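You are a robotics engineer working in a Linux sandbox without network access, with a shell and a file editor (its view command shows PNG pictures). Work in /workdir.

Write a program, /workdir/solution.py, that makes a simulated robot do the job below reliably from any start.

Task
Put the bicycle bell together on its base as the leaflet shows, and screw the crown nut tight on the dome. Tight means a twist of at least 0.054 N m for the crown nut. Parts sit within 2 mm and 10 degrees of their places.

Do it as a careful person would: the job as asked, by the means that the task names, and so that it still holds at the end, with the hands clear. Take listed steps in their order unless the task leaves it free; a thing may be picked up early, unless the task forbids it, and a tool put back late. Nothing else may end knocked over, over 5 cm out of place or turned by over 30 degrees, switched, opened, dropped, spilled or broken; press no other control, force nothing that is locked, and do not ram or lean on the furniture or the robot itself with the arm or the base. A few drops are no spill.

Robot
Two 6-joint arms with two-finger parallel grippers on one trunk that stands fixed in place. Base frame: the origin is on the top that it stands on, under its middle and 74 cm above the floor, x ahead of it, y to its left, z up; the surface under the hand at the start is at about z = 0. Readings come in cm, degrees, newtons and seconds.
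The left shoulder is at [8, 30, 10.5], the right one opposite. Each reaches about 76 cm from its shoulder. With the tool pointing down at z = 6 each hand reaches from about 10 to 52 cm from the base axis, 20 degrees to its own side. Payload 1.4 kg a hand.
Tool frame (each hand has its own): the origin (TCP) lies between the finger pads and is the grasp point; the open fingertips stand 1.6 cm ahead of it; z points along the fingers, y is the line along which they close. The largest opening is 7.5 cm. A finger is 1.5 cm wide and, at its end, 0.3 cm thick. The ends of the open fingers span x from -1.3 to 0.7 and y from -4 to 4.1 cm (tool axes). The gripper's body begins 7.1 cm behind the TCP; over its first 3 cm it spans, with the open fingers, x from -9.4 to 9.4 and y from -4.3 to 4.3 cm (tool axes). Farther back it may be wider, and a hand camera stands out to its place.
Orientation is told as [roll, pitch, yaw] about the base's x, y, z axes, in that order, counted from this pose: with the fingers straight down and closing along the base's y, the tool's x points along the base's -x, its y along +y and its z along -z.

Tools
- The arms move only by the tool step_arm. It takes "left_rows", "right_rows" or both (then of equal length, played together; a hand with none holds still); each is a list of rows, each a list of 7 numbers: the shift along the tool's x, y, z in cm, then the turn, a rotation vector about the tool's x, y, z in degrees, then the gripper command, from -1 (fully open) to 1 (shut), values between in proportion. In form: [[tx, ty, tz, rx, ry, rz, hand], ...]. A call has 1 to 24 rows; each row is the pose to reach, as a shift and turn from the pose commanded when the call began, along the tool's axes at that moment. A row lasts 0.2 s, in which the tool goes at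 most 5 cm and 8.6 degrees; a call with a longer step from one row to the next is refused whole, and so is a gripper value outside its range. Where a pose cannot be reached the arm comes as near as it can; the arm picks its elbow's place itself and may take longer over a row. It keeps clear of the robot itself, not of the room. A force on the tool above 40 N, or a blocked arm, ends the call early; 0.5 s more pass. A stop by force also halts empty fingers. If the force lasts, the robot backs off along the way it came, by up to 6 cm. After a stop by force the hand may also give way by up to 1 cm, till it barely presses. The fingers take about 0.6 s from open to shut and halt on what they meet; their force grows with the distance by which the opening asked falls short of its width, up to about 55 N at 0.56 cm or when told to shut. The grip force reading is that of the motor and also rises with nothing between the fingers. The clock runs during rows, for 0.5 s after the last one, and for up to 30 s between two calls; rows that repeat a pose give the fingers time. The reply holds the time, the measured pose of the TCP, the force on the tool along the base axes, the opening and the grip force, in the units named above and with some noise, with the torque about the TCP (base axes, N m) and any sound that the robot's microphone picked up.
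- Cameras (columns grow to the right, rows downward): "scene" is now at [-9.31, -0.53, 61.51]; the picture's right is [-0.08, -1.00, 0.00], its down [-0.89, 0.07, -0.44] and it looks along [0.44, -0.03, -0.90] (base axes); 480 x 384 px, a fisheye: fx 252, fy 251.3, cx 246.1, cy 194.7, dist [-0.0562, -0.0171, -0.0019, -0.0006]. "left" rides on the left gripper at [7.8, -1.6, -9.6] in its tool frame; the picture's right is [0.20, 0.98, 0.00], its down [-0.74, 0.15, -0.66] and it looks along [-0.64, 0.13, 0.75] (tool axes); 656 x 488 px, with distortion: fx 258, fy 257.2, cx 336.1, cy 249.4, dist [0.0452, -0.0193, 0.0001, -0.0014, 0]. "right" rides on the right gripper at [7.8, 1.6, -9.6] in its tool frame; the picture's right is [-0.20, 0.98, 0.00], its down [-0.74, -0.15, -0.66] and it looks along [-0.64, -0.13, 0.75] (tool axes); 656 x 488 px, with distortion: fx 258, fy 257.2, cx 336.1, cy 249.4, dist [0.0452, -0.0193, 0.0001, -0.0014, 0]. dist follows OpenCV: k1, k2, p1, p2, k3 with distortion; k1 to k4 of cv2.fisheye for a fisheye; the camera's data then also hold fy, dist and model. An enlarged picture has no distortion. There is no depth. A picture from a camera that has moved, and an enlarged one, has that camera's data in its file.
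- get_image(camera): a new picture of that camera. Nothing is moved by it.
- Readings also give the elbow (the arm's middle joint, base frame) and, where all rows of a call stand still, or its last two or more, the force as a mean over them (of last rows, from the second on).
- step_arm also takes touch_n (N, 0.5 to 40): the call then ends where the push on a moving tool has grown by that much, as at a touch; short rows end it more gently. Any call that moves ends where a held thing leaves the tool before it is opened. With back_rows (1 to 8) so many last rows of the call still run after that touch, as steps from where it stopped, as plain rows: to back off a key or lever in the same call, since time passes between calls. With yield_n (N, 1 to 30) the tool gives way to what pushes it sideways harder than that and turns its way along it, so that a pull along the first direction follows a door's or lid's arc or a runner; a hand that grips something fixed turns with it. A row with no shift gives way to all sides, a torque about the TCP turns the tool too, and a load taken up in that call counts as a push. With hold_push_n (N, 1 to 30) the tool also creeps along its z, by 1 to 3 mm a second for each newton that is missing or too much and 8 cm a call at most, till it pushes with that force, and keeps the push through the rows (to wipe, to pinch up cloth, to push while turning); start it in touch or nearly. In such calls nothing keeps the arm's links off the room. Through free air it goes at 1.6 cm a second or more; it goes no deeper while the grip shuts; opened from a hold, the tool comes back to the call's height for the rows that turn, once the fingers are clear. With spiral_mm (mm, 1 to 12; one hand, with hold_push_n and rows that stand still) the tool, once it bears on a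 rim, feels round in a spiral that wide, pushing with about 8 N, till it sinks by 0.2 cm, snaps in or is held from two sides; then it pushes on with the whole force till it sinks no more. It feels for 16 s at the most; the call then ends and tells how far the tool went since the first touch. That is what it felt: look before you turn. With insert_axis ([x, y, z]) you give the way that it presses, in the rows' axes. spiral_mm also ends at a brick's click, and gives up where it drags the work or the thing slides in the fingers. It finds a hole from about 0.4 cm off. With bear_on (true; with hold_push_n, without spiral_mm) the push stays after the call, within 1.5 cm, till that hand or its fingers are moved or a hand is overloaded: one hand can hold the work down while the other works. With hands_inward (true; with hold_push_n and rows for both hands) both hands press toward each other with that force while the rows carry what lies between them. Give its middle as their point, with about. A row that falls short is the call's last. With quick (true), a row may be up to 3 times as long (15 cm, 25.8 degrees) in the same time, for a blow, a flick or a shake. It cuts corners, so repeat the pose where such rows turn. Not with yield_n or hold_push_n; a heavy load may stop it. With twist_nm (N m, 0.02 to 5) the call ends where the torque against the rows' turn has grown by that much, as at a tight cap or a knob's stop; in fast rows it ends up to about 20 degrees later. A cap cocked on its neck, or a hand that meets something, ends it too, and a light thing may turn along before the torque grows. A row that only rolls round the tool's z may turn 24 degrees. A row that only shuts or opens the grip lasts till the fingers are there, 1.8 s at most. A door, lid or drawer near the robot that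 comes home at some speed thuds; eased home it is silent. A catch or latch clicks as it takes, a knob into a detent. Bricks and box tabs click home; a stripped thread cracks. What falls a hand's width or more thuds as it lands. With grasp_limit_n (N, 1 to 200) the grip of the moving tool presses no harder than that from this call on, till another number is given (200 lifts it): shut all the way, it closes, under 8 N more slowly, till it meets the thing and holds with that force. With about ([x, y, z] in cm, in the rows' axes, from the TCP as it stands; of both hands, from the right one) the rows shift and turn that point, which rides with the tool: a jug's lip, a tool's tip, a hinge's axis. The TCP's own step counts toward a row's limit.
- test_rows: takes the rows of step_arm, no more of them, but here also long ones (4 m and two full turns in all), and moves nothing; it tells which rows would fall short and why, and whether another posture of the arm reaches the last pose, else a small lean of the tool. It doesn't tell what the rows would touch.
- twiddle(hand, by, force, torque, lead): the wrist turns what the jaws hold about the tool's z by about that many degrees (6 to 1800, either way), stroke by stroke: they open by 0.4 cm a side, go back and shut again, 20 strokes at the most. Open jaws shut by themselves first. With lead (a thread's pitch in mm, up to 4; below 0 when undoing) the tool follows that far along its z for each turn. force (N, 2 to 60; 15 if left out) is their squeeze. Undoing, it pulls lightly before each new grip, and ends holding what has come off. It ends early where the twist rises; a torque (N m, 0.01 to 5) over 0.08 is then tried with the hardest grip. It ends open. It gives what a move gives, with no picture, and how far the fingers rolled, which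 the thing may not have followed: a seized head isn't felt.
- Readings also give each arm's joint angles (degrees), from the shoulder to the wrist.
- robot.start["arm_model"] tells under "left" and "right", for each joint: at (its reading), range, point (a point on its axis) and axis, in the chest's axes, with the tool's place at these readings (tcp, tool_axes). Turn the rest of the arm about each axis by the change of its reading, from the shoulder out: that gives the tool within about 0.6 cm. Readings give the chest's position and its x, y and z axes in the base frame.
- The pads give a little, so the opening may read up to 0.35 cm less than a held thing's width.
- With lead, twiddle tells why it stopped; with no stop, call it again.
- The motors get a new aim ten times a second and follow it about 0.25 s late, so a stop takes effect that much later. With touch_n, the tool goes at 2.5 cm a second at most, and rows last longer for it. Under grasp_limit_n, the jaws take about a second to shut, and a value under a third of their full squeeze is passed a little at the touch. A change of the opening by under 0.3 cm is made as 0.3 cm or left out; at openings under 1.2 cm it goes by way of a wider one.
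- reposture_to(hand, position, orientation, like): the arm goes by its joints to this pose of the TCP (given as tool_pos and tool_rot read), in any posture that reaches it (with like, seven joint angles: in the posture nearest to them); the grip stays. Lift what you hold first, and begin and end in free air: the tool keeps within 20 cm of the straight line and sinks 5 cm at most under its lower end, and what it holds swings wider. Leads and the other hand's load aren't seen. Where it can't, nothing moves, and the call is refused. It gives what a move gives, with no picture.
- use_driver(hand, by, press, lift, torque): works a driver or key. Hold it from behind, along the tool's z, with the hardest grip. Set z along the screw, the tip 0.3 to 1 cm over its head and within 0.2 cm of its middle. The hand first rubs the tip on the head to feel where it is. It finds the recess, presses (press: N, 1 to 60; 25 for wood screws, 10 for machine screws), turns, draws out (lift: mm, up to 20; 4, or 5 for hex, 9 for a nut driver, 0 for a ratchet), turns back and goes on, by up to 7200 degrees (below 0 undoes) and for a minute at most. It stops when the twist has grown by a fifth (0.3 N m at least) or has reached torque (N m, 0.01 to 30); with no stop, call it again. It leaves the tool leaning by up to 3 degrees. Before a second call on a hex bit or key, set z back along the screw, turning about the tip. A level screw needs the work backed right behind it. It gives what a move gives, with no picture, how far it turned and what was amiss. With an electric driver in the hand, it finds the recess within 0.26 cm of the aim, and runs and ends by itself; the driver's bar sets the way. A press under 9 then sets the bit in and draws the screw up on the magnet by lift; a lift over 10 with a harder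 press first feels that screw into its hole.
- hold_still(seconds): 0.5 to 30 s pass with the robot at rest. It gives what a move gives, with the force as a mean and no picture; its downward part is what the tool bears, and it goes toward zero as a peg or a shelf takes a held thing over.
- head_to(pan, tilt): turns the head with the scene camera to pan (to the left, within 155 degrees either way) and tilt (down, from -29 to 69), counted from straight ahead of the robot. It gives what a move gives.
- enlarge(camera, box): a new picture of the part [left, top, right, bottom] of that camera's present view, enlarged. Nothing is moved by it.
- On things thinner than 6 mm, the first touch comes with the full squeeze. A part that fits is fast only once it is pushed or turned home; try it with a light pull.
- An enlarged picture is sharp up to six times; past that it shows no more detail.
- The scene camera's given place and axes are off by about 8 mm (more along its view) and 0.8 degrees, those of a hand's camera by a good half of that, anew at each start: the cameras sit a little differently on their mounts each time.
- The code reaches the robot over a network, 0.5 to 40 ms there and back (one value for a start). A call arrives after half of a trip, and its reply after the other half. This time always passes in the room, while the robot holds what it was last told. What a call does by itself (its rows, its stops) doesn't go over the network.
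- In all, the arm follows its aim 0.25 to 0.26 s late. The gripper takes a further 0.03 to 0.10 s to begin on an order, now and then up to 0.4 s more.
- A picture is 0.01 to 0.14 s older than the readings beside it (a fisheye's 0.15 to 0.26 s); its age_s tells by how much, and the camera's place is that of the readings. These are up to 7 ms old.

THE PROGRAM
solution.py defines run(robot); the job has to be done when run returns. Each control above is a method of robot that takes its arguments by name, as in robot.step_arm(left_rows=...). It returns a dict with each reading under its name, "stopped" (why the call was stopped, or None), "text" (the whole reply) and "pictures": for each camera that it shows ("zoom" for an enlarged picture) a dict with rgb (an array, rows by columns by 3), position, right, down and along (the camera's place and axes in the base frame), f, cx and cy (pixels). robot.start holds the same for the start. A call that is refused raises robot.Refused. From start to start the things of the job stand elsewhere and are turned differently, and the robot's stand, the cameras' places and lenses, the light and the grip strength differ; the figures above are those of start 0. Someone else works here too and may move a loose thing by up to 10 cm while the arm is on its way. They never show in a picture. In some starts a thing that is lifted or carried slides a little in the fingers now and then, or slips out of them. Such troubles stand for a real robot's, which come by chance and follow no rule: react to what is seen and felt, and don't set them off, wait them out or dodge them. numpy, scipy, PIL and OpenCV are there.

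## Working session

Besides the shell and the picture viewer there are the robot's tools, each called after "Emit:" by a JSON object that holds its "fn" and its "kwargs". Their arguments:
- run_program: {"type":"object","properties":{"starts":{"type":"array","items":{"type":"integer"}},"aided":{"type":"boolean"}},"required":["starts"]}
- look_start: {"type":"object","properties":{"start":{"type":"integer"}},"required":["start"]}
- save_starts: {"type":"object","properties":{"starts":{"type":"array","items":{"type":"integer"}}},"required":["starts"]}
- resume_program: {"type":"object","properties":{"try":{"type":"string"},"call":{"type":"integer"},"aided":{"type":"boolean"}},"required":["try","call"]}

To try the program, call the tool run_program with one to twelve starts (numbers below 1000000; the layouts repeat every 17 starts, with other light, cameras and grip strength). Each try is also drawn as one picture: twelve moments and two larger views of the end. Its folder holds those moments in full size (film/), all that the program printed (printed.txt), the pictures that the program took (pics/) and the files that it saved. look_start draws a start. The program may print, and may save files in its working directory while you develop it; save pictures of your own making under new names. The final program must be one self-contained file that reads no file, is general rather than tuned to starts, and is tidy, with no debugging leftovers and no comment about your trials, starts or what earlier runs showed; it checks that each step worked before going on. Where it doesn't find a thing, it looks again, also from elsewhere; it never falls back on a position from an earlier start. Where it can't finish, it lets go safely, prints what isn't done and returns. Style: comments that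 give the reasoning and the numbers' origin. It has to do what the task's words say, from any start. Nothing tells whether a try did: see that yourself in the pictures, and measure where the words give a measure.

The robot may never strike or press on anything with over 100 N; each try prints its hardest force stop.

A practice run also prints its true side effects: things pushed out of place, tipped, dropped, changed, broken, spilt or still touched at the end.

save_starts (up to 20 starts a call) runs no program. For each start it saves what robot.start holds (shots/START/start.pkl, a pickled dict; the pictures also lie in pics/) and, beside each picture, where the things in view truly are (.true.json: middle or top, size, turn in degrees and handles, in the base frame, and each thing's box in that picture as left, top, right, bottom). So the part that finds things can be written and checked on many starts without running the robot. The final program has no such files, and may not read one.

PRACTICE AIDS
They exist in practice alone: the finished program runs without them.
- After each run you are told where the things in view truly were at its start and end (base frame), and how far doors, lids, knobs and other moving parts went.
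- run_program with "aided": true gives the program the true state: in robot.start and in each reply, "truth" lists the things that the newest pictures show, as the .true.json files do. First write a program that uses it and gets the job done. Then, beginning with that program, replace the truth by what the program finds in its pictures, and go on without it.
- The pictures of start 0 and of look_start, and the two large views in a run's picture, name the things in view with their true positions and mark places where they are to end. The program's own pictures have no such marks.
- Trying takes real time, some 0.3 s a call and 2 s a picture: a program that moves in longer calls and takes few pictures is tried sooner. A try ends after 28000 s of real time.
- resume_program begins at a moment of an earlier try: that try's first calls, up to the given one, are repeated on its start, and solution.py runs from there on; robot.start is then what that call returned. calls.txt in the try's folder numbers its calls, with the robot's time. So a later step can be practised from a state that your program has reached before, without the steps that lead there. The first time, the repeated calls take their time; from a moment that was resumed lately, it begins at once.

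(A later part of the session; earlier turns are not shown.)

```bash
cd /workdir && cat src/35_find.py src/40_arm.py src/50_room.py
```

```text
# ----------------------------------------------------------------------------------------------
# Finding a part in a picture: colour says where to look, edges say what lies there and how.
# ----------------------------------------------------------------------------------------------

def colour_cast(picture, board):
    """What light and camera add to the colours, judged by the board's."""
    grid = np.array(list(product(np.linspace(-1, 1, 21), repeat=2))) * BOARD_HALF
    pixels = picture.pixels(apply(board, at_height(grid, BOARD_TOP)))
    tones = np.log(picture.read(pixels) + 8.0)
    casts = tones[:, ::2] - tones[:, 1:2] - WOOD
    casts = casts[picture.inside(pixels) & (norm(casts, axis=1) < 0.17)]
    return np.median(casts, 0) if len(casts) > 20 else np.zeros(2)


def tinted(picture, colour, girth):
    """The picture shrunk until `girth` cm make 8 pixels, as 1 where it has that colour; and how far it was shrunk."""
    middle = picture.ground(np.array([picture.width, picture.height]) / 2, 1.0)
    shrink = max(1.0, girth * picture.f[0] / apply(inv(picture.camera), middle)[2] / 8)
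    tones = np.log(cv2.resize(picture.rgb, None, fx=1 / shrink, fy=1 / shrink, interpolation=cv2.INTER_AREA) + 8.0)
    # A median follows the step between table and board, and passes over what is as small as the thing sought.
    light = tones.mean(2) - cv2.medianBlur(np.uint8(40 * tones.mean(2)), 19) / 40
    tints = np.dstack([tones[..., ::2] - tones[..., 1:2] - picture.cast, light])
    return ((tints > colour[0]) & (tints < colour[1])).all(2).astype(np.float32), shrink


def silhouette(picture, solid):
    corners = apply(inv(picture.camera), solid.triangles)
    facing = (np.cross(corners[:, 1], corners[:, 2]) * corners[:, 0]).sum(1) < 0
    corners = picture.project(corners[facing & (corners[..., 2].min(1) > 1)])
    corners = corners[(corners.max(1) > 0).all(1) & (corners.min(1) < (picture.width, picture.height)).all(1)]
    mask = np.zeros(picture.rgb.shape[:2], np.float32)
    for triangle in corners.astype(np.int32):
        cv2.fillConvexPoly(mask, triangle, 1)
    return cv2.dilate(mask, np.ones((7, 7), np.uint8))


def patches(picture, colour, girth, screens=None):
    """Where patches of that colour and about that many cm across stand out: (clearness, pixel), the clearest first."""
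    mask, shrink = tinted(picture, colour, girth)
    if screens is not None:
        mask *= 1 - cv2.resize(silhouette(picture, screens), mask.shape[::-1], interpolation=cv2.INTER_AREA)
    near, far = (cv2.GaussianBlur(mask, (0, 0), blur, borderType=cv2.BORDER_REPLICATE) for blur in (2.5, 6.0))
    score = near - 1.3 * far
    rows, columns = np.nonzero((score >= maximum_filter(score, 9)) & (score > 0.04))
    return sorted(zip(score[rows, columns], (np.c_[columns, rows] + 0.5) * shrink), key=lambda patch: -patch[0])


def judge(pictures, part, fit, screens):
    """Scores a fit by the edges that it explains, less those it doesn't, and by the part's colour.

    A part that is there scores 0.6 to 1.5. Parts mostly lie upright, which settles close calls.
    """
    for picture in pictures:
        dots = apply(fit.T, part.dots[::3])
        pixels = picture.pixels(dots)
        pixels = pixels[picture.inside(pixels) & in_sight(picture.camera, dots, screens)]
        mask, shrink = tinted(picture, part.colour, part.girth)
        colour = picture.read((pixels + 0.5) / shrink - 0.5, mask).mean() if len(pixels) else 0.0
        # Asked for that many points, visible_edges gives one every 2 pixels.
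        length = 2 * len(visible_edges(picture, part.solid, fit.T, screens, 10000)[0])
        length *= apply(inv(picture.camera), dots[0])[2] / picture.f[0]
        support = fit.support - (0.35 if tilt_of(fit.T) < 30 else 0.4)
        fit.score += support * np.sqrt(length / part.size) * min(1.0, 0.1 + 2.5 * colour) / len(pictures)
    return fit


def identify(picture, part, point, radius, screens):
    """How the part may lie, if it rests within `radius` of a point on the floor. The likeliest fit comes first."""
    fits = []
    for rest in part.rests:
        fits += search([picture], part.solid, shifted(part.lying(rest), point), flat(radius), (0.6, 0.6, 0.6, 5, 5, 10),
                       screens, tries=2, rough=True)
    return sorted((judge([picture], part, fit, screens) for fit in fits), key=lambda fit: -fit.score)


def lean_of(part, T):
    """The turn, in the room's axes, that would lay the part on the nearest of its resting faces."""
    ups = np.concatenate([part.spins[:, :3, :3] @ rest for rest in part.rests]) @ T[:3, :3].T
    return turn_between(ups[ups[:, 2].argmax()], UP)


def polish(picture, part, fit, screens, room):
    """Finds out whether the part lies flat or leans on something, such as the board's edge."""
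    middle = apply(fit.T, part.middle)
    flat_down = swung(fit.T, middle, lean_of(part, fit.T))
    fits = []
    for turn in room.leanings(part, room.grounded(part, flat_down, picture.camera[:3, 3])):
        give = 3.0 if turn.any() else 0.1
        fits += search([picture], part.solid, [swung(flat_down, middle, turn)], flat(0.3), (0.6, 0.6, 0.6, give, give, 8),
                       screens, tries=1)
    best = max(fits, key=lambda fit: fit.support - 0.001 * norm(lean_of(part, fit.T)))
    if best.support < 0.7:
        # It may lean on something else than the floor.
        guesses = [fit.T] + [swung(flat_down, middle, np.r_[turn, 0]) for turn in circle(18, n=6)]
        free = search([picture], part.solid, guesses, flat(0.3), (0.6, 0.6, 0.6, 10, 10, 10), screens)[0]
        best = free if free.support > best.support + 0.1 else best
    return judge([picture], part, best, screens)


# ----------------------------------------------------------------------------------------------
# The arms: their kinematics, what their readings get wrong, and their moves.
# ----------------------------------------------------------------------------------------------

class Trouble(Exception):
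    """A step didn't work out."""


class NoWay(Trouble):
    """A hand can't get somewhere, and hasn't tried."""


class Lost(Trouble):
    """A part is nowhere to be seen."""


class Chain:
    """An arm's joints as robot.start gives them. Its methods work on many poses at once."""

    def __init__(self, start, side):
        model, chest = start["arm_model"][side], pose(start["chest position"], np.transpose(start["chest axes"]))
        used = norm(model["axis"], axis=1) > 0.5
        self.rest, self.limits = np.array(model["at"])[used], np.array(model["range"])[used]
        self.points = apply(chest, np.array(model["point"])[used])
        self.axes = unit(np.array(model["axis"])[used] @ chest[:3, :3].T)
        self.tool = chest @ pose(model["tcp"], Rotation.from_matrix(np.transpose(model["tool_axes"])).as_matrix())
        self.crosses = np.cross(np.eye(3), self.axes[:, None])

    def forward(self, angles):
        """The tool's poses, and a point on each joint's axis and that axis."""
        turns = np.radians(np.atleast_2d(angles) - self.rest)[..., None, None]
        spins = np.eye(3) + np.sin(turns) * self.crosses + (1 - np.cos(turns)) * (self.crosses @ self.crosses)
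        T, points, axes = np.tile(np.eye(4), (len(turns), 1, 1)), [], []
        for spin, point, axis in zip(spins.swapaxes(0, 1), self.points, self.axes):
            points.append(T[:, :3, :3] @ point + T[:, :3, 3])
            axes.append(T[:, :3, :3] @ axis)
            T[:, :3, :3] = T[:, :3, :3] @ spin
            T[:, :3, 3] = points[-1] - T[:, :3, :3] @ point
        return T @ self.tool, np.stack(points, 1), np.stack(axes, 1)

    def inverse(self, poses):
        """Joint angles in the posture of the start, by Newton's method; NaN where there are none."""
        poses = np.reshape(poses, (-1, 4, 4))
        angles = np.tile(self.rest, (len(poses), 1))
        # The first and the last joint are nearly upright, so they start out from the bearing and the yaw.
        swing = np.degrees(np.arctan2(*(poses[:, :2, 3] - self.points[0, :2]).T[::-1]))
        angles[:, 0] += swing
        angles[:, -1] += wrap(swing - yaw_of(poses @ inv(self.tool)))
        busy = np.arange(len(poses))
        for _ in range(25):
            T, points, axes = self.forward(angles[busy])
            turn = Rotation.from_matrix(poses[busy, :3, :3] @ T[:, :3, :3].swapaxes(1, 2)).as_rotvec()
            miss = np.c_[poses[busy, :3, 3] - T[:, :3, 3], 10 * turn]
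            J = np.concatenate([np.cross(axes, T[:, None, :3, 3] - points), 10 * axes], 2)
            step = np.linalg.solve(J @ J.swapaxes(1, 2) + 1e-3 * np.eye(6), J @ miss[..., None])[..., 0]
            angles[busy] += np.degrees(step * 0.4 / np.maximum(np.abs(step).max(1, keepdims=True), 0.4))
            busy = busy[norm(miss, axis=1) > 1e-2]
            if not len(busy):
                break
        angles[busy] = np.nan
        return self.rest + wrap(angles - self.rest)

    def leeway(self, angles):
        """The degrees that the tightest joint has left."""
        return np.nan_to_num(np.minimum(angles - self.limits[:, 0], self.limits[:, 1] - angles).min(-1), nan=-99)


class Arm:
    """One arm. Poses given to it and told by it are true ones, unless they are called readings or aims.

    The readings' errors are learnt by a Kalman filter from every sight of the bell's base. Its state
    holds an offset for each joint, a shift and turn of the whole arm, one of the hand, and the play
    of the joints, which is forgotten as the arm moves. With their spreads as below, that tells the
    hand's place to about 0.5 mm and 0.15 degrees.
    """

    SPREAD = np.array([0.5, 0.5, 0.7, 3.0, 1.5, 2.0, 2.0, 1.5, 0.3, 0.8, 0.6, 2.0,
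                       0.1, 0.1, 0.2, 0.4, 0.4, 0.4, 0.06, 0.06, 0.04, 0.15, 0.15, 0.15])
    PLAY = slice(18, 24)

    def __init__(self, robot, side):
        self.robot, self.side, self.chain = robot, side, Chain(robot.start, side)
        self.state, self.covariance = np.zeros(24), np.diag(self.SPREAD ** 2)
        self.lens, self.cast = robot.start["pictures"][side], np.zeros(2)
        self.outward = np.sign(self.chain.points[0, 1])
        self.angles = None
        self.read(robot.start)
        self.aim, self.opening = self.reading, 7.5
        self.mount = inv(self.reading) @ camera_pose(self.lens)

    def read(self, reply):
        turn = Rotation.from_euler("xyz", reply[self.side + "_tool_rot"], degrees=True).as_matrix()
        self.reading = pose(reply[self.side + "_tool_pos"], turn @ FINGERS_DOWN)
        self.width, self.force = reply[self.side + "_gripper_width"], np.array(reply[self.side + "_ft_force"])
        self.twist = -self.reading[:3, 2] @ reply[self.side + "_ft_torque"]
        before, self.angles = self.angles, self.chain.inverse(self.reading)[0]
        if before is not None:
            kept = np.ones(24)
            kept[self.PLAY] = np.exp(-norm(self.angles - before) / 8.0)
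            self.state *= kept
            self.covariance = self.covariance * np.outer(kept, kept) + np.diag(self.SPREAD ** 2 * (1 - kept ** 2))

    def ends(self, state):
        """The errors of the whole arm and of the hand, as poses."""
        shoulder = self.chain.points[0]
        return (pose(shoulder + state[6:9] + state[18:21], state[9:12]) @ pose(-shoulder),
                pose(state[12:15], state[15:18] + state[21:24]))

    def poses_at(self, angles, state=None):
        state = self.state if state is None else state
        whole, hand = self.ends(state)
        return whole @ self.chain.forward(angles + state[:6])[0] @ hand

    def angles_for(self, poses):
        whole, hand = self.ends(self.state)
        return self.chain.inverse(inv(whole) @ np.array(poses) @ inv(hand)) - self.state[:6]

    @property
    def tool(self):
        return self.poses_at(self.angles)[0]

    def solid(self, angles=None):
        """The hand and, roughly, the links."""
        angles = self.angles if angles is None else angles
        joints = self.chain.forward(angles)[1][0]
        solid = (fingers(self.width) + block(BODY_LOW, BODY_HIGH)).at(self.poses_at(angles)[0])
        for start, end in zip(joints[:4], joints[1:5]):
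            solid += tube(start, end, ARM_RADIUS)
        return solid.mute()

    def doubt(self, shift, yaw):
        """Allows for the base, which poses are counted from, to have moved on the table by about that much."""
        self.covariance[[6, 7, 11], [6, 7, 11]] += np.square([shift, shift, yaw])

    def learn(self, bell, fit):
        """Takes in that the base, whose pose is `bell`, seemed to be at fit.T."""
        seen = inv(self.tool) @ fit.T
        for _ in range(2):
            def miss(state):
                return offset(bell, self.poses_at(self.angles, state)[0] @ seen)
            H = np.stack([miss(self.state + step) - miss(self.state) for step in np.eye(24) * 0.01], 1) / 0.01
            gain = self.covariance @ H.T @ inv(H @ self.covariance @ H.T + 2 * fit.covariance)
            self.state = self.state - gain @ miss(self.state)
            self.covariance = self.covariance - gain @ H @ self.covariance

    def look(self, point, span):
        return enlarged(self.robot, self.side, self.lens, self.tool @ self.mount, self.cast, point, span)

    def play(self, aims, opening=None, **options):
        """Sends the motors through the aims, one a row. Tells whether all rows were played."""
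        self.opening = self.opening if opening is None else opening
        grip = float(np.clip(1 - self.opening / 3.75, -1, 1))
        for first in range(0, len(aims), 24):
            rows = [[*map(float, offset(self.aim, aim)), grip] for aim in aims[first:first + 24]]
            try:
                reply = self.robot.step_arm(**{self.side + "_rows": rows}, **options)
            except self.robot.Refused as refusal:
                raise Trouble(f"a move was refused: {refusal}") from None
            self.read(reply)
            self.aim = aims[first + len(rows) - 1]
            if reply["stopped"] or "out of reach" in reply["text"]:
                note("stopped", reply["text"])
                self.aim = self.reading
                return False
        return True

    def follow(self, corners, pace=3.0, rest=1, **options):
        """Goes straight, in joint angles, from corner to corner, by about `pace` cm a row at the most."""
        aims, here = [], self.chain.inverse(self.aim)[0]
        for corner in corners:
            fine = self.chain.forward(np.linspace(here, corner, 9))[0]
            steps = np.array([offset(a, b) for a, b in zip(fine, fine[1:])])
            # A row may go 5 cm and 8.6 degrees; 2 degrees count as 1 cm.
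            rows = int(8 * max(norm(steps[:, :3], axis=1).max(), norm(steps[:, 3:], axis=1).max() / 2) / pace) + 1
            aims += list(self.chain.forward(np.linspace(here, corner, rows + 1)[1:])[0])
            here = corner
        return self.play(aims + aims[-1:] * rest, **options)

    def move(self, T, pace=2.0, **options):
        """A short move to a true pose, straight in the room."""
        aim = self.chain.forward(self.angles_for(T))[0][0]
        if np.isnan(aim).any():
            raise NoWay(f"the {self.side} hand can't reach {np.round(T[:3, 3], 1)}")
        return self.glide(aim, pace, **options)

    def glide(self, aim, pace=2.0, **options):
        way = offset(self.aim, aim)
        rows = int(max(norm(way[:3]), norm(way[3:]) / 2) / pace) + 1
        aims = [self.aim @ pose(way[:3] * k / rows, way[3:] * k / rows) for k in range(1, rows + 1)]
        return self.play(aims + [aim], **options)

    def nudge(self, shift, turn=(0, 0, 0), pivot=None, **options):
        """Moves the aim by so much, along and about the room's axes.

        The hand's lag behind its aim is kept, as friction needs it, but no more of it than makes about
        5 N: the arm gives 1 mm for 2 N downward and for 0.7 N sideways.
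        """
        tool, lag = self.tool, self.aim[:3, 3] - self.reading[:3, 3]
        shift = shift + np.clip(lag, (-0.6, -0.6, -0.25), (0.6, 0.6, 1.5)) - lag
        pivot = tool[:3, 3] if pivot is None else pivot
        return self.glide(self.aim @ inv(tool) @ pose(pivot + shift, turn) @ pose(-pivot) @ tool, **options)

    def settle(self, T, point, tolerance=0.03, tries=6):
        """Corrects the aim until the tool's `point` is where pose T has it: friction leaves it about 1 mm off."""
        for attempt in range(tries):
            here = apply(self.tool, point)
            miss, turn = apply(T, point) - here, rotvec(T[:3, :3] @ self.tool[:3, :3].T)
            if norm(miss) < tolerance and norm(turn) < 0.6:
                return True
            self.nudge(miss * (1.0 if attempt == 0 else 0.7), turn * (norm(turn) > 0.4), here)
        return False

    def open_to(self, opening):
        self.play([self.aim] * 3, min(opening, 7.5))

    def grasp(self, force):
        self.play([self.aim] * 3, 0.0, grasp_limit_n=force)


# ----------------------------------------------------------------------------------------------
# What stands in the way, and how far a hand keeps from it.
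# ----------------------------------------------------------------------------------------------


def outside(*beyond):
    """The distance from a convex body, given how far a point lies beyond each of its faces."""
    beyond = np.stack(beyond)
    return np.sqrt((np.maximum(beyond, 0) ** 2).sum(0)) + np.minimum(beyond.max(0), 0)


def box_gap(points, low, high):
    return outside(*np.moveaxis(np.maximum(low - points, points - high), -1, 0))


def hand_gap(points, narrow, wide):
    """The distance of points, in the tool's axes, from a hand whose fingers move between two openings."""
    x, y, z = np.moveaxis(points, -1, 0)
    back, inner, outer = (np.interp(z, FINGER[:, 0], FINGER[:, k]) for k in (1, 2, 3))
    # The fingers' ends are said to reach x = 0.7; the factors allow for the slant of the back and outer faces.
    finger = outside(z - TIP, FINGER[0, 0] - z, x - 0.7, 0.75 * (back - x), narrow / 2 + inner - np.abs(y),
                     0.95 * (np.abs(y) - wide / 2 - outer))
    return np.minimum(finger, box_gap(points, BODY_LOW, BODY_HIGH))


def hand_corners(tools, wide):
    """The corners of the fingers' ends and of the gripper's body, for each pose."""
    ends = np.array([(x, y * side, z) for z, back, _, y in FINGER[-3:] for x in (back, FRONT) for side in (1, -1)])
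    ends = ends + np.broadcast_to(wide, len(tools))[:, None, None] * np.sign(ends) * (0, 0.5, 0)
    body = np.broadcast_to(list(product(*zip(BODY_LOW, BODY_HIGH + UP))), (len(tools), 8, 3))
    return np.concatenate([ends, body], 1) @ tools[:, :3, :3].swapaxes(1, 2) + tools[:, None, :3, 3]


def in_axes_of(poses, points):
    return ((points - poses[:, None, :3, 3]) @ poses[:, :3, :3]).astype(np.float32)


class Room:
    """The things around the hands, each as a cloud of points."""

    def __init__(self):
        self.clouds = {"mast": MAST.dots(1.0)}
        self.board = self.bell = None

    def floor(self, points, inset=0.0):
        """The height of the board or the table under each point."""
        on_board = (np.abs(apply(inv(self.board), points)[..., :2]) < BOARD_HALF - inset).all(-1)
        return np.where(on_board, BOARD_TOP - TABLE_TOP, 0.0)

    def bearer(self, points, inset=0.0):
        """The same, with the board's pegs and the base's plinth."""
        heights, on_board = self.floor(points, inset), apply(inv(self.board), points)[..., :2]
        for x, y, radius, top in PEGS:
            heights += top * (norm(on_board - (x, y), axis=-1) < radius - inset / 6)
        on_plinth = (np.abs(apply(inv(self.bell), points)[..., :2]) < PLINTH[:2] - inset).all(-1)
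        return np.where(on_plinth, PLINTH[2] - TABLE_TOP, heights)

    def grounded(self, part, T, eye):
        """The pose, slid along the line of sight to the nearest place where something bears the part.

        One picture tells little about distance. Things count as 0.3 cm smaller than they are, so that a
        part which lies against them isn't taken to lie on them.
        """
        shifts = np.outer(np.arange(-2.0, 2.0, 0.04), unit(apply(T, part.middle) - eye))
        points = apply(T, part.dots[::2]) + shifts[:, None]
        free = (points[..., 2] - self.bearer(points, 0.3)).min(1)
        borne = shifts[(free >= 0) & (free < 0.04)]
        return shifted(T, borne[norm(borne, axis=1).argmin()]) if len(borne) else T

    def leanings(self, part, T):
        """The turns from pose T that let the part's centre sink the lowest, there or 0.6 cm to any side; and none."""
        centre = apply(T, part.dots.mean(0))
        turns = np.array([(*turn, 0) for lean in range(4, 37, 3) for turn in circle(lean)] + [(0, 0, 0)])
        dots = (apply(T, thinned(part.dots, 0.25)) - centre) @ Rotation.from_rotvec(-turns, degrees=True).as_matrix()
        found = [turns[-1]]
        for shift in np.r_[[(0, 0)], circle(0.3, n=6), circle(0.6, n=6)]:
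            heights = (self.bearer(dots + centre + np.r_[shift, 0]) - dots[..., 2]).max(1)
            if norm(turns[heights.argmin()] - found, axis=1).min() > 6:
                found.append(turns[heights.argmin()])
        return found

    def cloud(self, without=None):
        return np.concatenate([points for name, points in self.clouds.items() if name != without])

    def headroom(self, tools, wide):
        """How far the hand's lowest corner is above the floor, for each pose."""
        corners = hand_corners(tools, wide)
        return (corners[..., 2] - self.floor(corners)).min(1)

    def gaps(self, tools, narrow, wide, without=None):
        """For poses that lie close together, how far the fingers keep from all things; the body keeps 0.5 cm more."""
        tips = tools[:, :3, 3] + TIP * tools[:, :3, 2]
        points = self.cloud(without)
        points = points[points[:, 2] > tips[:, 2].min() - 1.0]
        far = norm(points - tips.mean(0), axis=1)
        points = np.concatenate([points[far < 4.5], thinned(points[far < 24], 0.8)])
        narrow, wide = (np.broadcast_to(w, len(tools))[:, None].astype(np.float32) for w in (narrow, wide))
        gaps = []
        for k in range(0, len(tools), 50):
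            seen = in_axes_of(tools[k:k + 50], points)
            gap = hand_gap(seen, narrow[k:k + 50], wide[k:k + 50]) - np.clip(-0.25 * (seen[..., 2] + 3), 0, 0.5)
            gaps.append(gap.min(1, initial=9.0))
        return np.concatenate(gaps)

    def arm_gaps(self, arm, angles):
        """How far the forearm and wrist keep from all things, for each set of joint angles."""
        joints = arm.chain.forward(angles)[1]
        spots = np.concatenate([joints[:, 2:5], (joints[:, 2:3] + joints[:, 3:4]) / 2], 1)
        return cKDTree(thinned(self.cloud(), 1.5)).query(spots)[0].min(1) - ARM_RADIUS

    def clearance(self, arm, angles, load=None):
        """The least distance of hand, load and arm from all things, for each set of joint angles."""
        tools = arm.poses_at(angles)
        gaps = np.minimum(self.headroom(tools, arm.width), self.arm_gaps(arm, angles))
        points = thinned(self.cloud(load and load.part.name), 0.5)
        for k, tool in enumerate(tools):
            seen = apply(inv(tool), points[norm(points - tool[:3, 3], axis=1) < 23])
            gaps[k] = hand_gap(seen, arm.width, max(arm.width, arm.opening)).min(initial=gaps[k])
            if load:
                dots = load.part.dots
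                gaps[k] = box_gap(apply(inv(load.held), seen), dots.min(0), dots.max(0)).min(initial=gaps[k])
        return gaps

    def path_gap(self, arm, corners, load=None):
        """By how much straight lines in joint angles keep further from all things than the 1.2 cm they should."""
        angles = np.concatenate([np.linspace(a, b, int(np.abs(b - a).max() / 1.5) + 3)
                                 for a, b in zip(corners, corners[1:])])
        gaps = self.clearance(arm, angles, load)
        # Where the path begins or ends close to something, it only has to come no closer.
        way = np.r_[0, np.cumsum(norm(np.diff(arm.poses_at(angles)[:, :3, 3], axis=0), axis=1))]
        wanted = np.minimum(1.2, np.minimum(gaps[0] - 0.15 + 0.2 * way, gaps[-1] - 0.15 + 0.2 * (way[-1] - way)))
        return (gaps - wanted).min()
```

```bash
cd /workdir && cat src/55_plan.py; sed -n 1,215p src/58_place.py
```

```text
# ----------------------------------------------------------------------------------------------
# Choosing a hand, a grip and a way.
# ----------------------------------------------------------------------------------------------

MOST_LEAN = 43.0  # beyond that, the gripper's body comes lower than its fingertips


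class Hold:
    """A way to hold a part: `held` is its pose in the tool's axes, `start` and `goal` are its poses before and after."""

    def __init__(self, arm, part, grip, start, goal, merit):
        self.arm, self.part, self.start, self.goal, self.merit = arm, part, start, goal, merit
        self.held, self.width = inv(part.grips[grip]), part.widths[grip]

    @property
    def place(self):
        return self.arm.tool @ self.held

    @property
    def firm(self):
        """Whether the opening is that of the part; the pads give by about 0.1 cm."""
        return abs(self.arm.width + 0.1 - self.width) < 0.32


def rate_tools(room, arm, part, tools, widths, play, lift, most_lean=MOST_LEAN, slack=0.0):
    """How good each pose of the tool is for taking or leaving the part; -inf where it can't be had.

    The hand has to reach that pose and one `lift` above it. With `slack`, the fingers may brush things.
    """
    merits, lean = np.full(len(tools), -np.inf), angle_between(tools[:, :3, 2], -UP)
    k = np.nonzero(lean < most_lean)[0]
    k = k[room.headroom(tools[k], widths[k] + play) > 0.03]
    if not len(k):
        return merits
    angles = arm.angles_for(tools[k])
    leeway = np.minimum(arm.chain.leeway(angles), arm.chain.leeway(arm.angles_for(shifted(tools[k], UP * lift))))
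    k, angles, leeway = (values[leeway > 2.0] for values in (k, angles, leeway))
    if not len(k):
        return merits
    # The fingertips may come close to what lies below them, but should keep off what lies beside them.
    low, beside, above = (room.gaps(shifted(tools[k], UP * h), widths[k], widths[k] + play, part.name)
                          for h in (0, 0.25, 1.2))
    beside = np.minimum(beside, above)
    merit = 4.0 * np.minimum(beside, 0.25) + 0.04 * np.minimum(leeway, 12) - 0.015 * lean[k]
    merits[k] = np.where((np.minimum(low, beside - 0.02) > 0.02 - slack) & (room.arm_gaps(arm, angles) > 0), merit, -np.inf)
    return merits


def rate_grips(room, arm, part, poses, usable, play, lift):
    """The same for each usable grip of the part, in each of its poses."""
    merits = np.full((len(part.grips), len(poses)), -np.inf)
    tools = (poses[None] @ part.grips[usable, None]).reshape(-1, 4, 4)
    widths = np.repeat(part.widths[usable], len(poses))
    merits[usable] = rate_tools(room, arm, part, tools, widths, play, lift).reshape(-1, len(poses))
    return merits


class Picks:
    """All the ways in which the hands can take a part from where it lies."""

    def __init__(self, room, arms, part, start):
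        self.room, self.part, self.starts = room, part, start @ part.spins
        self.merits = {arm: rate_grips(room, arm, part, self.starts, np.ones(len(part.grips), bool), TAKE_PLAY, 1.5)
                       for arm in arms}

    def for_goal(self, goal, lift, usable=True):
        """The best way to bring the part to that pose with one grip, or None."""
        part, goals, holds = self.part, goal @ self.part.spins, []
        for arm, taking in self.merits.items():
            putting = rate_grips(self.room, arm, part, goals, (taking.max(1) > -np.inf) & usable, RELEASE_PLAY, lift)
            # With the fingers closing along x, the other hand's camera sees between them from the side.
            putting += 0.3 * np.abs(part.grips[:, :3, 1] @ goals[:, 0, :3].T)
            merits = taking.max(1) + putting.max(1) - part.flaws
            k = merits.argmax()
            if merits[k] > -np.inf:
                holds.append(Hold(arm, part, k, self.starts[taking[k].argmax()], goals[putting[k].argmax()], merits[k]))
        return max(holds, key=lambda hold: hold.merit, default=None)

    def for_turning(self):
        """The best way to take the part so as to lay it down again, upright or nearer to that; or None."""
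        holds, lean = [], angle_between(self.part.grips[:, :3, 2], -UP)
        for arm, taking in self.merits.items():
            merits = taking.max(1) - self.part.flaws - 0.01 * lean - 0.1 * np.maximum(lean - MOST_LEAN, 0)
            k = merits.argmax()
            if merits[k] > -np.inf:
                holds.append(Hold(arm, self.part, k, self.starts[taking[k].argmax()], None, merits[k]))
        return max(holds, key=lambda hold: hold.merit, default=None)


def free_spots(room, part):
    """Up to four level places with room around them, near the middle of both hands' reach."""
    spots = np.array(list(product(np.arange(16, 40, 2.0), np.arange(-24, 25, 2.0), [0.0])))
    around = spots[:, None] + at_height(circle(part.size / 2 + 1.5, n=8), 0)
    floors = room.floor(around)
    spots[:, 2] = floors[:, 0]
    things = room.cloud(part.name)
    free = cKDTree(things[things[:, 2] < 12, :2]).query(spots[:, :2])[0] - part.size / 2
    merits = np.where((np.ptp(floors, axis=1) == 0) & (free > 1.5), np.minimum(free, 6), -np.inf)
    merits -= 0.3 * norm(spots[:, :2] - (28, 0), axis=1)
    chosen = []
    while len(chosen) < 4 and merits.max() > -np.inf:
        chosen.append(spots[merits.argmax()])
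        merits[norm(spots - chosen[-1], axis=1) < 7] = -np.inf
    return chosen


def put_downs(room, hold):
    """Poses of the tool for laying a held part down, as upright as the hand can turn it. The best one comes first."""
    arm, part, tool = hold.arm, hold.part, inv(hold.held)
    # Over the last 25 degrees a part falls upright by itself. If more are left, the hand leans further,
    # which lets the part drop by up to 4 cm; it then tips onto another face.
    lean = angle_between(tool[:3, 2], -UP)
    most = 37.0 if lean < 37 + 25 else 55.0
    tool = pose(turn=unit(turn_between(tool[:3, 2], -UP)) * max(lean - most, 0)) @ tool
    dots = apply(tool @ hold.held, part.dots)
    low = min(dots[:, 2].min(), hand_corners(tool[None], hold.width + RELEASE_PLAY)[..., 2].min())
    tool = shifted(tool, -np.r_[dots.mean(0)[:2], low - 0.15])
    tools = np.array([level(*spot, yaw) @ tool for spot in free_spots(room, part) for yaw in range(0, 360, 20)])
    merits = np.concatenate([rate_tools(room, arm, part, batch, np.full(18, hold.width), RELEASE_PLAY, 1.5, most + 1)
                             for batch in tools.reshape(-1, 18, 4, 4)] or [[]])
    return [tools[k] for k in np.argsort(-merits, kind="stable") if merits[k] > -np.inf]


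def within_reach(arm, T):
    """Joint angles for the pose, leaning the fingers outward about their tips as far as the wrist's limit asks."""
    tip = apply(T, TIP * UP)
    axis = unit(np.cross(tip - arm.chain.points[0], UP))
    angles = arm.angles_for([pose(tip, axis * lean) @ pose(-tip) @ T for lean in np.arange(0, 40, 1.5)])
    good = arm.chain.leeway(angles) > 1.0
    if not good.any():
        raise NoWay(f"the {arm.side} hand can't reach {np.round(tip, 1)}")
    return angles[good.argmax()]


def raised(arm, angles, height):
    """The posture with the shoulder turned up until the TCP is at that height; that never hits the wrist's limit."""
    options = angles - np.outer(np.arange(0, 60, 1.0), np.eye(6)[1])
    high = arm.poses_at(options)[:, 2, 3] >= height
    return options[high.argmax() if high.any() else -1]


def find_way(room, arm, goal, load=None):
    """Corners, in joint angles, of a free way to the goal posture: straight, or over and before the things between."""
    here = arm.angles
    if room.path_gap(arm, [here, goal], load) > 0:
        return [goal]
    for back, height in product((0, 5, 12), (7, 10, 13, 16, 20)):
        ends, tops = [], []
        for T in arm.poses_at([here, goal]):
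            # The leaflet stands behind everything else, so a way nearer to the robot passes it.
            T, nearer = shifted(T, UP * np.clip(height - T[2, 3], 0, 7)), (-np.clip(T[0, 3] - 22, 0, back), 0, 0)
            ends.append(within_reach(arm, T))
            tops.append(raised(arm, within_reach(arm, shifted(T, nearer)), height))
        way = [ends[0], *tops, ends[1], goal]
        if room.path_gap(arm, [here] + way, load) > 0:
            return way
    raise NoWay(f"the {arm.side} hand has no free way")


# ----------------------------------------------------------------------------------------------
# Keeping track of where things are.
# ----------------------------------------------------------------------------------------------

def note(*words): pass


class Head:
    """The scene camera; `camera` is the best guess of its pose."""

    def __init__(self, robot):
        self.robot, self.lens, self.camera, self.cast = robot, None, None, np.zeros(2)

    def turn(self, pan, tilt):
        self.robot.head_to(pan=pan, tilt=tilt)
        self.lens = self.robot.get_image(camera="scene")["pictures"]["scene"]
        self.camera = camera_pose(self.lens)

    def look(self, point, span):
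        return enlarged(self.robot, "scene", self.lens, self.camera, self.cast, point, span)

    def overview(self):
        place, along = self.camera[:3, 3], self.camera[:3, 2]
        return self.look(place - along * place[2] / along[2], 32)


class Workplace:
    """The table as the cameras show it, and the hands' ways over it. All poses count from the base as first seen."""

    def __init__(self, robot):
        self.robot, self.room, self.parts, self.head = robot, Room(), kit(), Head(robot)
        self.arms = [Arm(robot, side) for side in ("left", "right")]
        self.bell, self.leaflet = None, None
        self.places, self.fitted = {}, []  # each part's last known pose; the parts that are in
        self.looks = {part: [] for part in self.parts}  # the directions from which each part has been inspected

    def other(self, arm):
        return self.arms[1 - self.arms.index(arm)]

    def set_bell(self, T):
        for part in self.fitted:
            self.set_place(part, T @ inv(self.bell) @ self.places[part])
        self.bell = self.room.bell = T
        dots = BASE.dots(0.12)
        self.room.clouds["base"] = apply(T, np.r_[dots[dots[:, 2] > -0.3], thinned(dots, 0.4)])

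    def set_place(self, part, T):
        self.places[part] = T
        self.room.clouds[part.name] = apply(T, part.dots)

    def forget(self, part):
        self.places.pop(part, None)
        self.room.clouds.pop(part.name, None)

    def in_cup(self, point):
        x, y, z = apply(inv(self.bell), point)
        return np.hypot(x, y) < 4.5 and z > -1.0

    def screens(self, near, without=None, reach=8.0):
        """What may hide a thing from a hand's camera, apart from the base: the fingers, and the parts near it."""
        solid = fingers(self.arms[0].width).at(self.arms[0].tool) + fingers(self.arms[1].width).at(self.arms[1].tool)
        for part, T in self.places.items():
            if part is not without and norm(T[:3, 3] - near) < reach:
                solid += part.solid.at(T)
        return solid

    def all_screens(self, without):
        solid = self.screens(self.bell[:3, 3], without, np.inf) + BASE.at(self.bell)
        return solid if self.leaflet is None else solid + LEAFLET.at(self.leaflet)

    def arm_screens(self):
        return self.arms[0].solid() + self.arms[1].solid()

    # ---- moving about

    def travel(self, arm, goal, load=None):
        self.room.clouds["other arm"] = self.other(arm).solid().dots(1.5)
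        try:
            way = find_way(self.room, arm, goal, load)
        finally:
            del self.room.clouds["other arm"]
        # Friction leaves a hand within about 1 cm of its aim; more means that it has met something.
        if not arm.follow(way) or norm(arm.aim[:3, 3] - arm.reading[:3, 3]) > 2.0:
            raise Trouble(f"the {arm.side} hand was stopped on its way")

    def park(self, arm):
        """Draws the hand back to beside its shoulder, where it hides nothing from the head."""
        home = arm.chain.inverse(hand_pose((24, 40 * arm.outward, 14)))[0]
        if np.abs(arm.angles - home).max() > 3:
            self.travel(arm, home)

    def viewpoints(self, arm, targets, offsets, screens, shunned, keep_off=None):
        """Postures from which the hand's camera sees the targets, as (merit, joint angles, direction of view).

        The targets' middle is at one of the offsets in the tool's axes; the shunned directions count less.
        """
        point = targets.mean(0)
        tools = np.array([hand_pose(point, yaw, pitch) @ pose(np.negative(spot))
                          for spot, pitch, yaw in product(offsets, (-8, -22), range(-180, 180, 15))])
        angles = arm.angles_for(tools)
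        tools, angles = (values[arm.chain.leeway(angles) > 3] for values in (tools, angles))
        if not len(tools):
            return []
        gaps = self.room.clearance(arm, angles)
        if keep_off is not None:
            gaps = np.minimum(gaps, [hand_gap(apply(inv(tool), keep_off), 0.0, 7.5).min() for tool in tools])
        found = []
        for camera, posture, gap in zip((tools @ arm.mount)[gaps > 1.5], angles[gaps > 1.5], gaps[gaps > 1.5]):
            ray = point - camera[:3, 3]
            novelty = min([60.0] + [angle_between(ray, other) for other in shunned])
            merit = 3 * in_sight(camera, targets, screens).mean() + 0.1 * min(gap, 4) + 0.015 * novelty - 0.04 * norm(ray)
            # Steep views show most; the hand should look in from its own side, and not move further than it must.
            merit += -0.01 * angle_between(ray, -UP) - 0.3 * arm.outward * unit(ray)[1] - 0.002 * norm(posture - arm.angles)
            found.append((merit, posture, ray))
        return found

    def go_and_look(self, options):
        """Takes up the best of the viewpoints, given as (merit, joint angles, direction, arm), that has a free way."""
        for _, posture, ray, arm in sorted(options, key=lambda option: -option[0])[:6]:
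            try:
                arm.opening = 7.5
                self.travel(arm, posture)
                return arm, ray
            except NoWay:
                continue
        raise NoWay("no hand finds a place to look from")

    # ---- the base, and what the arms learn from it

    def find_base(self):
        """The base's pose as the head sees it, and the picture; its blue plinth is about 8 cm across."""
        wide, screens, best = self.head.overview(), self.arm_screens(), Fit(None)
        for _, pixel in patches(wide, BLUE, 8.0, screens)[:8]:
            x, y, _ = wide.ground(pixel, 3.0)
            # The base bears out some 3/4 of its edges; the leaflet's drawings of it, up to 1/2.
            picture = self.head.look((x, y, 3.0), 14) if best.support < 0.68 else None
            if picture is not None:
                guesses = [level(x, y, -TABLE_TOP, yaw) for yaw in range(-90, 91, 10)]
                fit = search([picture], BASE, guesses, flat(5), (2, 2, 1, 0.8, 0.8, 5), screens, rough=True)[0]
                note("find base", "", fit, guesses[9], [picture], BASE, screens)
                fit.pictures, best = [picture], max(best, fit, key=lambda fit: fit.support)
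        if best.support < 0.58:
            raise Trouble("the bell's base isn't to be seen")
        return best.T, best.pictures[0]

    def find_kit(self):
        """Finds base, board and leaflet. Base and board stand level on the table, which corrects the camera's pose."""
        base, close = self.find_base()
        wide, screens = self.head.overview(), self.arm_screens() + BASE.at(base)
        guesses = [base @ level(0, 0, 0, yaw) for yaw in range(-30, 31, 5)]
        board = search([wide], BOARD, guesses, flat(8), (2, 2, 0.3, 0.3, 0.3, 3), screens)[0]
        if board.support < 0.55:
            raise Trouble("the board isn't to be seen")
        both = refine([close, wide], BASE + BOARD.at(inv(base) @ board.T), base, (2, 2, 1, 0.8, 0.8, 1))
        note("board", board.support, both, base, [wide], BOARD, screens)
        self.set_bell(level(*both.T[:2, 3], -TABLE_TOP, yaw_of(both.T)))
        wide.camera = close.camera = self.head.camera = self.bell @ inv(both.T) @ self.head.camera
        board = refine([close, wide], BOARD, self.bell @ inv(base) @ board.T, (1, 1, 1, 1, 1, 2), screens).T
        self.room.board = level(*board[:2, 3], -TABLE_TOP, yaw_of(board))
        pegs = BOARD.dots(0.25)
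        self.room.clouds["pegs"] = apply(self.room.board, pegs[pegs[:, 2] > BOARD_TOP + 0.1])
        self.head.cast = colour_cast(close, self.room.board)

        # The leaflet stands somewhere behind the board and about faces the robot.
        guesses = [level(self.bell[0, 3] + 20, self.bell[1, 3], 0, yaw) for yaw in range(-30, 31, 4)]
        guesses = [shifted(T, (dx, dy, 0)) for T in guesses for dx in (-6, 6) for dy in (-10, 10)]
        fit = search([wide], LEAFLET, guesses, np.diag((6, 10, 0))[:2], (3, 3, 0.2, 0.3, 1, 3), screens, tries=6)[0]
        note("leaflet", "", fit, guesses[0], [wide], LEAFLET, screens)
        if fit.support < 0.65:
            raise Trouble("the leaflet, which the hands must keep clear of, isn't to be seen")
        self.leaflet = fit.T
        self.room.clouds["leaflet"] = apply(fit.T, LEAFLET.dots(1.0))

    def find_fingers(self, arm):
        """Learns where the camera sits on the hand, from the fingers in its picture."""
        arm.open_to(4.9)
        tool = arm.tool
        picture = arm.look(apply(tool, 0.6 * UP), 3.6)
        axes = picture.camera[:3, :3].T
        guesses = [shifted(tool, axes[2] * depth) for depth in (0, -0.6, 0.6, -1.2, 1.2)]
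        fit = search([picture], fingers(arm.width), guesses, 1.5 * axes[:2], (0.5, 0.5, 0.5, 0.4, 0.15, 0.4))[0]
        note("fingers", arm.side, fit, tool, [picture], fingers(arm.width), None)
        if fit.support > 0.55:
            arm.mount = inv(fit.T) @ picture.camera
        return fit.support > 0.55

    def sight(self, arm, height=0.5, span=3.6, unsure=False):
        """A picture of the base whose camera is placed by the base in it; the arm learns from it."""
        picture = arm.look(apply(self.bell, height * UP), span)
        if picture is None:
            raise Trouble(f"the base is out of the {arm.side} camera's view")
        screens, fit = self.screens(self.bell[:3, 3]), Fit(self.bell)
        if not unsure:
            fit = search([picture], BASE, [self.bell], flat(0.5), (0.3, 0.3, 0.3, 0.5, 0.5, 0.5), screens, tries=1)[0]
        if fit.support < 0.6:
            # Readings may be 6 degrees off at first, which makes 4 cm; once learnt, the joints' play leaves 1.5 cm.
            guesses = [self.bell @ level(0, 0, z, yaw) for yaw in ((0, -5, 5) if unsure else (0,)) for z in (0, -1, 1)]
            wider = search([picture], BASE, guesses, flat(4.0 if unsure else 1.5), (2, 2, 2, 6, 6, 6), screens)[0]
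            wider = refine([picture], BASE, wider.T, (2, 2, 2, 6, 6, 6), screens, reaches=(5, 3))
            fit = wider if wider.support > fit.support + 0.05 else fit
        note("base", arm.side, fit, self.bell, [picture], BASE, screens, arm)
        if fit.support < 0.5:
            raise Trouble(f"the {arm.side} camera doesn't find the base where it was")
        arm.learn(self.bell, fit)
        picture.camera = self.bell @ inv(fit.T) @ picture.camera
        return picture

    def calibrate(self, arm):
        """Looks at the base from several sides, which shows what the arm's readings get wrong."""
        sights = 0
        for x, y, z, yaw, pitch in ((-4, 12, 17, -45, -20), (-9, 4, 16, 0, -15), (0, 10, 16, -90, -15), (-4, 5, 14, -30, -5),
                                    (-6, 8, 17, -20, -20), (-2, 14, 15, -70, -15)):
            T = hand_pose(self.bell[:3, 3] * (1, 1, 0) + (x, arm.outward * y, z), arm.outward * yaw, pitch)
```

```bash
cd /workdir && sed -n 215,430p src/58_place.py
```

```text
            T = hand_pose(self.bell[:3, 3] * (1, 1, 0) + (x, arm.outward * y, z), arm.outward * yaw, pitch)
            try:
                self.travel(arm, within_reach(arm, T))
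                arm.cast = colour_cast(self.sight(arm, -1.0, 7.0, unsure=True), self.room.board)
                sights += 1
            except Trouble as trouble:
                note("calibrate", trouble)
            if sights == 4:
                break
        if sights < 2:
            raise Trouble(f"the {arm.side} camera doesn't find the base")
        self.park(arm)

    def survey(self):
        for pan, tilt in ((0, 55), (20, 50), (-20, 50), (0, 45)):
            try:
                self.head.turn(pan, tilt)
                self.find_kit()
                break
            except Trouble as trouble:
                print(f"With the head at {pan}, {tilt}: {trouble}.")
        else:
            raise Trouble("the kit isn't to be seen")
        for arm in self.arms:
            self.park(arm)
        self.review()
        for arm in self.arms:
            # Dark fingers show badly against a shadow, but well against the board.
            for T in (None, hand_pose(self.bell[:3, 3] * (1, 1, 0) + (-6, arm.outward * 12, 17))):
                if T is not None:
                    self.travel(arm, within_reach(arm, T))
                if self.find_fingers(arm):
                    break
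            else:
                raise Trouble(f"the {arm.side} camera doesn't find its fingers")
            arm.opening = 7.5
            self.calibrate(arm)

    def check_base(self):
        """Follows the base if it has been moved."""
        picture, screens = self.head.look(self.bell[:3, 3] - 3 * UP, 10), self.screens(self.bell[:3, 3])
        fit = search([picture], BASE, [self.bell], flat(1.0), (1, 1, 0.01, 0.01, 0.01, 3), screens, tries=1)[0]
        note("check base", "", fit, self.bell)
        T = fit.T if fit.support > 0.55 else self.find_base()[0]
        if norm(T[:2, 3] - self.bell[:2, 3]) > 0.5 or abs(yaw_of(T) - yaw_of(self.bell)) > 2.5:
            self.set_bell(level(*T[:2, 3], -TABLE_TOP, yaw_of(T)))
            for arm in self.arms:
                arm.doubt(0.5, 1.5)
                self.calibrate(arm)

    # ---- the parts

    def tiles(self, columns):
        """Pictures from the head, each of some 20 cm of the table within the hands' reach."""
        pictures = (self.head.look((x, self.bell[1, 3] + y, 0), 10) for x in (10, 26, 44) for y in columns)
        return [picture for picture in pictures if picture is not None]

    def candidates(self, part, pictures, screens, most=6):
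        """Grounded fits of the part at the clearest patches of its colour; the likeliest comes first."""
        spots = [(clearness, picture, pixel) for picture in pictures
                 for clearness, pixel in patches(picture, part.colour, part.girth, screens) if picture.inside(pixel, 12)]
        points, fits = [], []
        for _, picture, pixel in sorted(spots, key=lambda spot: -spot[0]):
            point = picture.ground(pixel, self.room.floor(picture.ground(pixel, 0.5)) + 0.5) - 0.5 * UP
            # The robot's own feet are no parts, and nothing can be taken from behind the leaflet.
            taken = min(norm(point[:2]) - 6.5, *(norm((point - arm.chain.points[0])[:2]) - 12 for arm in self.arms))
            if taken < 0 or apply(inv(self.leaflet), point)[0] > 2 or any(norm(point - other) < 1 for other in points):
                continue
            points.append(point)
            fit, eye = identify(picture, part, point, 0.3 * part.size + 0.3, screens)[0], picture.camera[:3, 3]
            # From 1 cm nearer, so that a part on a peg isn't taken to lie behind the peg.
            fit.T = self.room.grounded(part, shifted(fit.T, unit(eye - point)), eye)
            fit.pictures = [picture]
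            fits.append(fit)
            if len(fits) == most:
                break
        return sorted(fits, key=lambda fit: -fit.score)

    def review(self):
        """With both hands drawn back, checks that things are where they were, and looks for those that aren't."""
        for arm in self.arms:
            self.park(arm)
        self.check_base()
        tiles, arms = self.tiles((-21, 0, 21)), self.arm_screens()
        # The spring is the least plain, so it comes last, when the others are known.
        for part in sorted(self.parts, key=lambda part: part.colour is BLACK):
            if part in self.fitted:
                continue
            screens, least = self.all_screens(part) + arms, 0.3
            if part in self.places:
                T = self.places[part]
                if self.in_cup(T[:3, 3]) or in_sight(self.head.camera, apply(T, part.dots[::9]), screens).mean() < 0.6:
                    continue
                tile = min(tiles, key=lambda tile: norm(tile.pixels(T[:3, 3]) - (tile.width / 2, tile.height / 2)))
                fit = search([tile], part.solid, [T], flat(1.0), (0.6, 0.6, 0.3, 2, 2, 3), screens, tries=2)[0]
                least = max(least, judge([tile], part, fit, screens).score + 0.1)
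                note("still", part.name, round(fit.score, 2))
                if fit.score > 0.45:
                    continue
            for fit in self.candidates(part, tiles, screens)[:1]:
                note("scan", f"{part.name} {fit.score:.2f}", fit, self.bell, fit.pictures, part.solid, screens)
                if fit.score > least:
                    self.set_place(part, fit.T)

    def look_at(self, part, point, radius):
        """Brings the hand that sees the place best to look at it; gives that hand."""
        targets = point + at_height(np.r_[circle(radius, n=10), circle(radius / 2, n=6)], 0.3)
        screens, shunned = self.all_screens(part), self.looks[part][-4:]
        offsets = [(1.5, 0, depth) for depth in (7, 11, 15) if depth > 1.5 * radius]
        options = [(*option, arm) for arm in self.arms for option in self.viewpoints(arm, targets, offsets, screens, shunned)]
        if options:
            self.park(self.other(max(options, key=lambda option: option[0])[3]))
        arm, ray = self.go_and_look(options)
        self.looks[part].append(ray)
        try:
            self.sight(arm, -1.0, 7.0)
        except Trouble:
            pass  # It isn't always in view; the arm's pose is then known a little less well.
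        return arm

    def inspect(self, part, point, radius):
        """A close look for the part within `radius` of a point on the floor. Gives its pose, or None."""
        try:
            arm = self.look_at(part, point, part.size / 2 + radius / 3)
        except NoWay:
            return None
        picture = arm.look(point + 0.5 * UP, 0.6 * part.size + radius)
        screens = self.screens(point, part) + BASE.at(self.bell)
        fits = identify(picture, part, point, radius, screens)
        fits = [polish(picture, part, fit, screens, self.room) for fit in fits[:3] if fit.score > 0.5 * fits[0].score]
        fit = max(fits, key=lambda fit: fit.score, default=Fit(self.bell))
        note("inspect", f"{part.name} {fit.score:.2f} t{tilt_of(fit.T):.0f}", fit, level(*point), [picture], part.solid, screens)
        if fit.score < 0.45:
            return None
        if not self.in_cup(point):
            return self.room.grounded(part, fit.T, picture.camera[:3, 3])
        # In the cup it may lie on anything, so the other hand's camera has to tell its height.
        self.stand_by(self.other(arm), apply(fit.T, part.dots[::9]), arm.tool, part)
        fit = self.watch(arm, part, fit.T, 1.0, 8.0)
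        return fit.T if fit.support > 0.5 else None

    def leads(self, part):
        """Places where the part may be, with their radius: the likeliest first, then further and further afield."""
        def under(T):
            middle = apply(T, part.middle)
            return np.r_[middle[:2], apply(T, part.dots)[:, 2].min()], 1.5

        if part in self.places:
            T = self.places[part]
            yield under(T)
            self.forget(part)
        for arm in self.arms:
            self.park(arm)
        screens = self.all_screens(part) + self.arm_screens()
        fits = self.candidates(part, self.tiles((-42, -21, 0, 21, 42)), screens, 10)
        yield from (under(fit.T) for fit in fits[:2] if fit.score > 0.3)
        # The head doesn't see well into the cup, nor behind the base.
        yield from [(apply(self.bell, 0.5 * UP), 2.8)] * 2
        yield from ((apply(self.bell, (7, y, BOARD_TOP)), 4.0) for y in (3, -3))
        yield from (under(fit.T) for fit in fits[:5] if 0.1 < fit.score <= 0.3)
        yield from ((apply(self.bell, (x, 0, PLINTH[2])), 4.0) for x in (-2.5, 2.5))
        for x, y in product((4, -10, -22), (12, -12, 28, -28)):
            point = self.bell[:3, 3] * (1, 1, 0) + (x, y, 0)
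            try:
                arm = self.look_at(part, point, 8.0)
            except NoWay:
                continue
            fits = self.candidates(part, [arm.look(point, 11)], self.all_screens(part))
            yield from (under(fit.T) for fit in fits[:2] if fit.score > 0.3)

    def locate(self, part):
        for point, radius in self.leads(part):
            T = self.inspect(part, point, radius)
            if T is not None and radius > 2 and not self.in_cup(point):
                T = self.inspect(part, np.r_[apply(T, part.middle)[:2], point[2]], 1.5)
            if T is not None:
                self.set_place(part, T)
                return T
        raise Lost(f"the {part.name} isn't to be found")

    # ---- seeing a part at the base with both hands' cameras

    def stand_by(self, arm, targets, tool, part):
        """Brings a hand to where its camera sees the targets from the side, while the other hand has that pose."""
        worker = self.other(arm)
        screens = self.screens(self.bell[:3, 3], part) + BASE.at(self.bell) + fingers(worker.width).at(tool)
        # The working hand may roll, so all that its body can sweep is kept clear.
        sweep_radius = norm(BODY_HIGH[:2])
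        body = apply(tool, lathe([(sweep_radius, BODY_LOW[2]), (sweep_radius, BODY_HIGH[2])]).dots(2.0))
        keep_off = np.r_[body, body + 4 * UP, worker.solid().dots(2.0)]
        shunned = [targets.mean(0) - (tool @ worker.mount)[:3, 3]]
        options = self.viewpoints(arm, targets, [(-19, 0, 13), (-23, 0, 15)], screens, shunned, keep_off)
        self.go_and_look([(*option, arm) for option in options])

    def both_sights(self, arm, part, T):
        height = np.clip(apply(inv(self.bell) @ T, part.middle)[2], 0.5, 2.2)
        # With the dome on, only the plinth and the bar show where the base is.
        span = 3.6 if self.parts.index(part) < 7 else 5.1
        return [self.sight(hand, height, span) for hand in (arm, self.other(arm))]

    def watch(self, arm, part, T, radius, lean=0.0, pictures=None):
        """Fits a part at the base that lies within `radius` and about `lean` degrees of pose T."""
        self.set_place(part, T)
        pictures = pictures or self.both_sights(arm, part, T)
        screens = self.screens(T[:3, 3], part) + BASE.at(self.bell)
        turns = [np.zeros(3)] + [axis * angle for axis in np.r_[np.eye(3), -np.eye(3)]
                                 for angle in np.arange(lean, 0, -7.0)]
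        guesses = [swung(T, apply(T, part.middle), turn @ arm.tool[:3, :3].T) for turn in turns]
        fit = search(pictures, part.solid, guesses, np.eye(3) * radius, (0.2, 0.2, 0.2, 2, 2, 2), screens,
                     tries=min(len(turns) + 2, 8))[0]
        fit.T, fit.pictures = part.like(fit.T, T), pictures
        note("watch", part.name, fit, T, pictures, part.solid, screens)
        return fit
```

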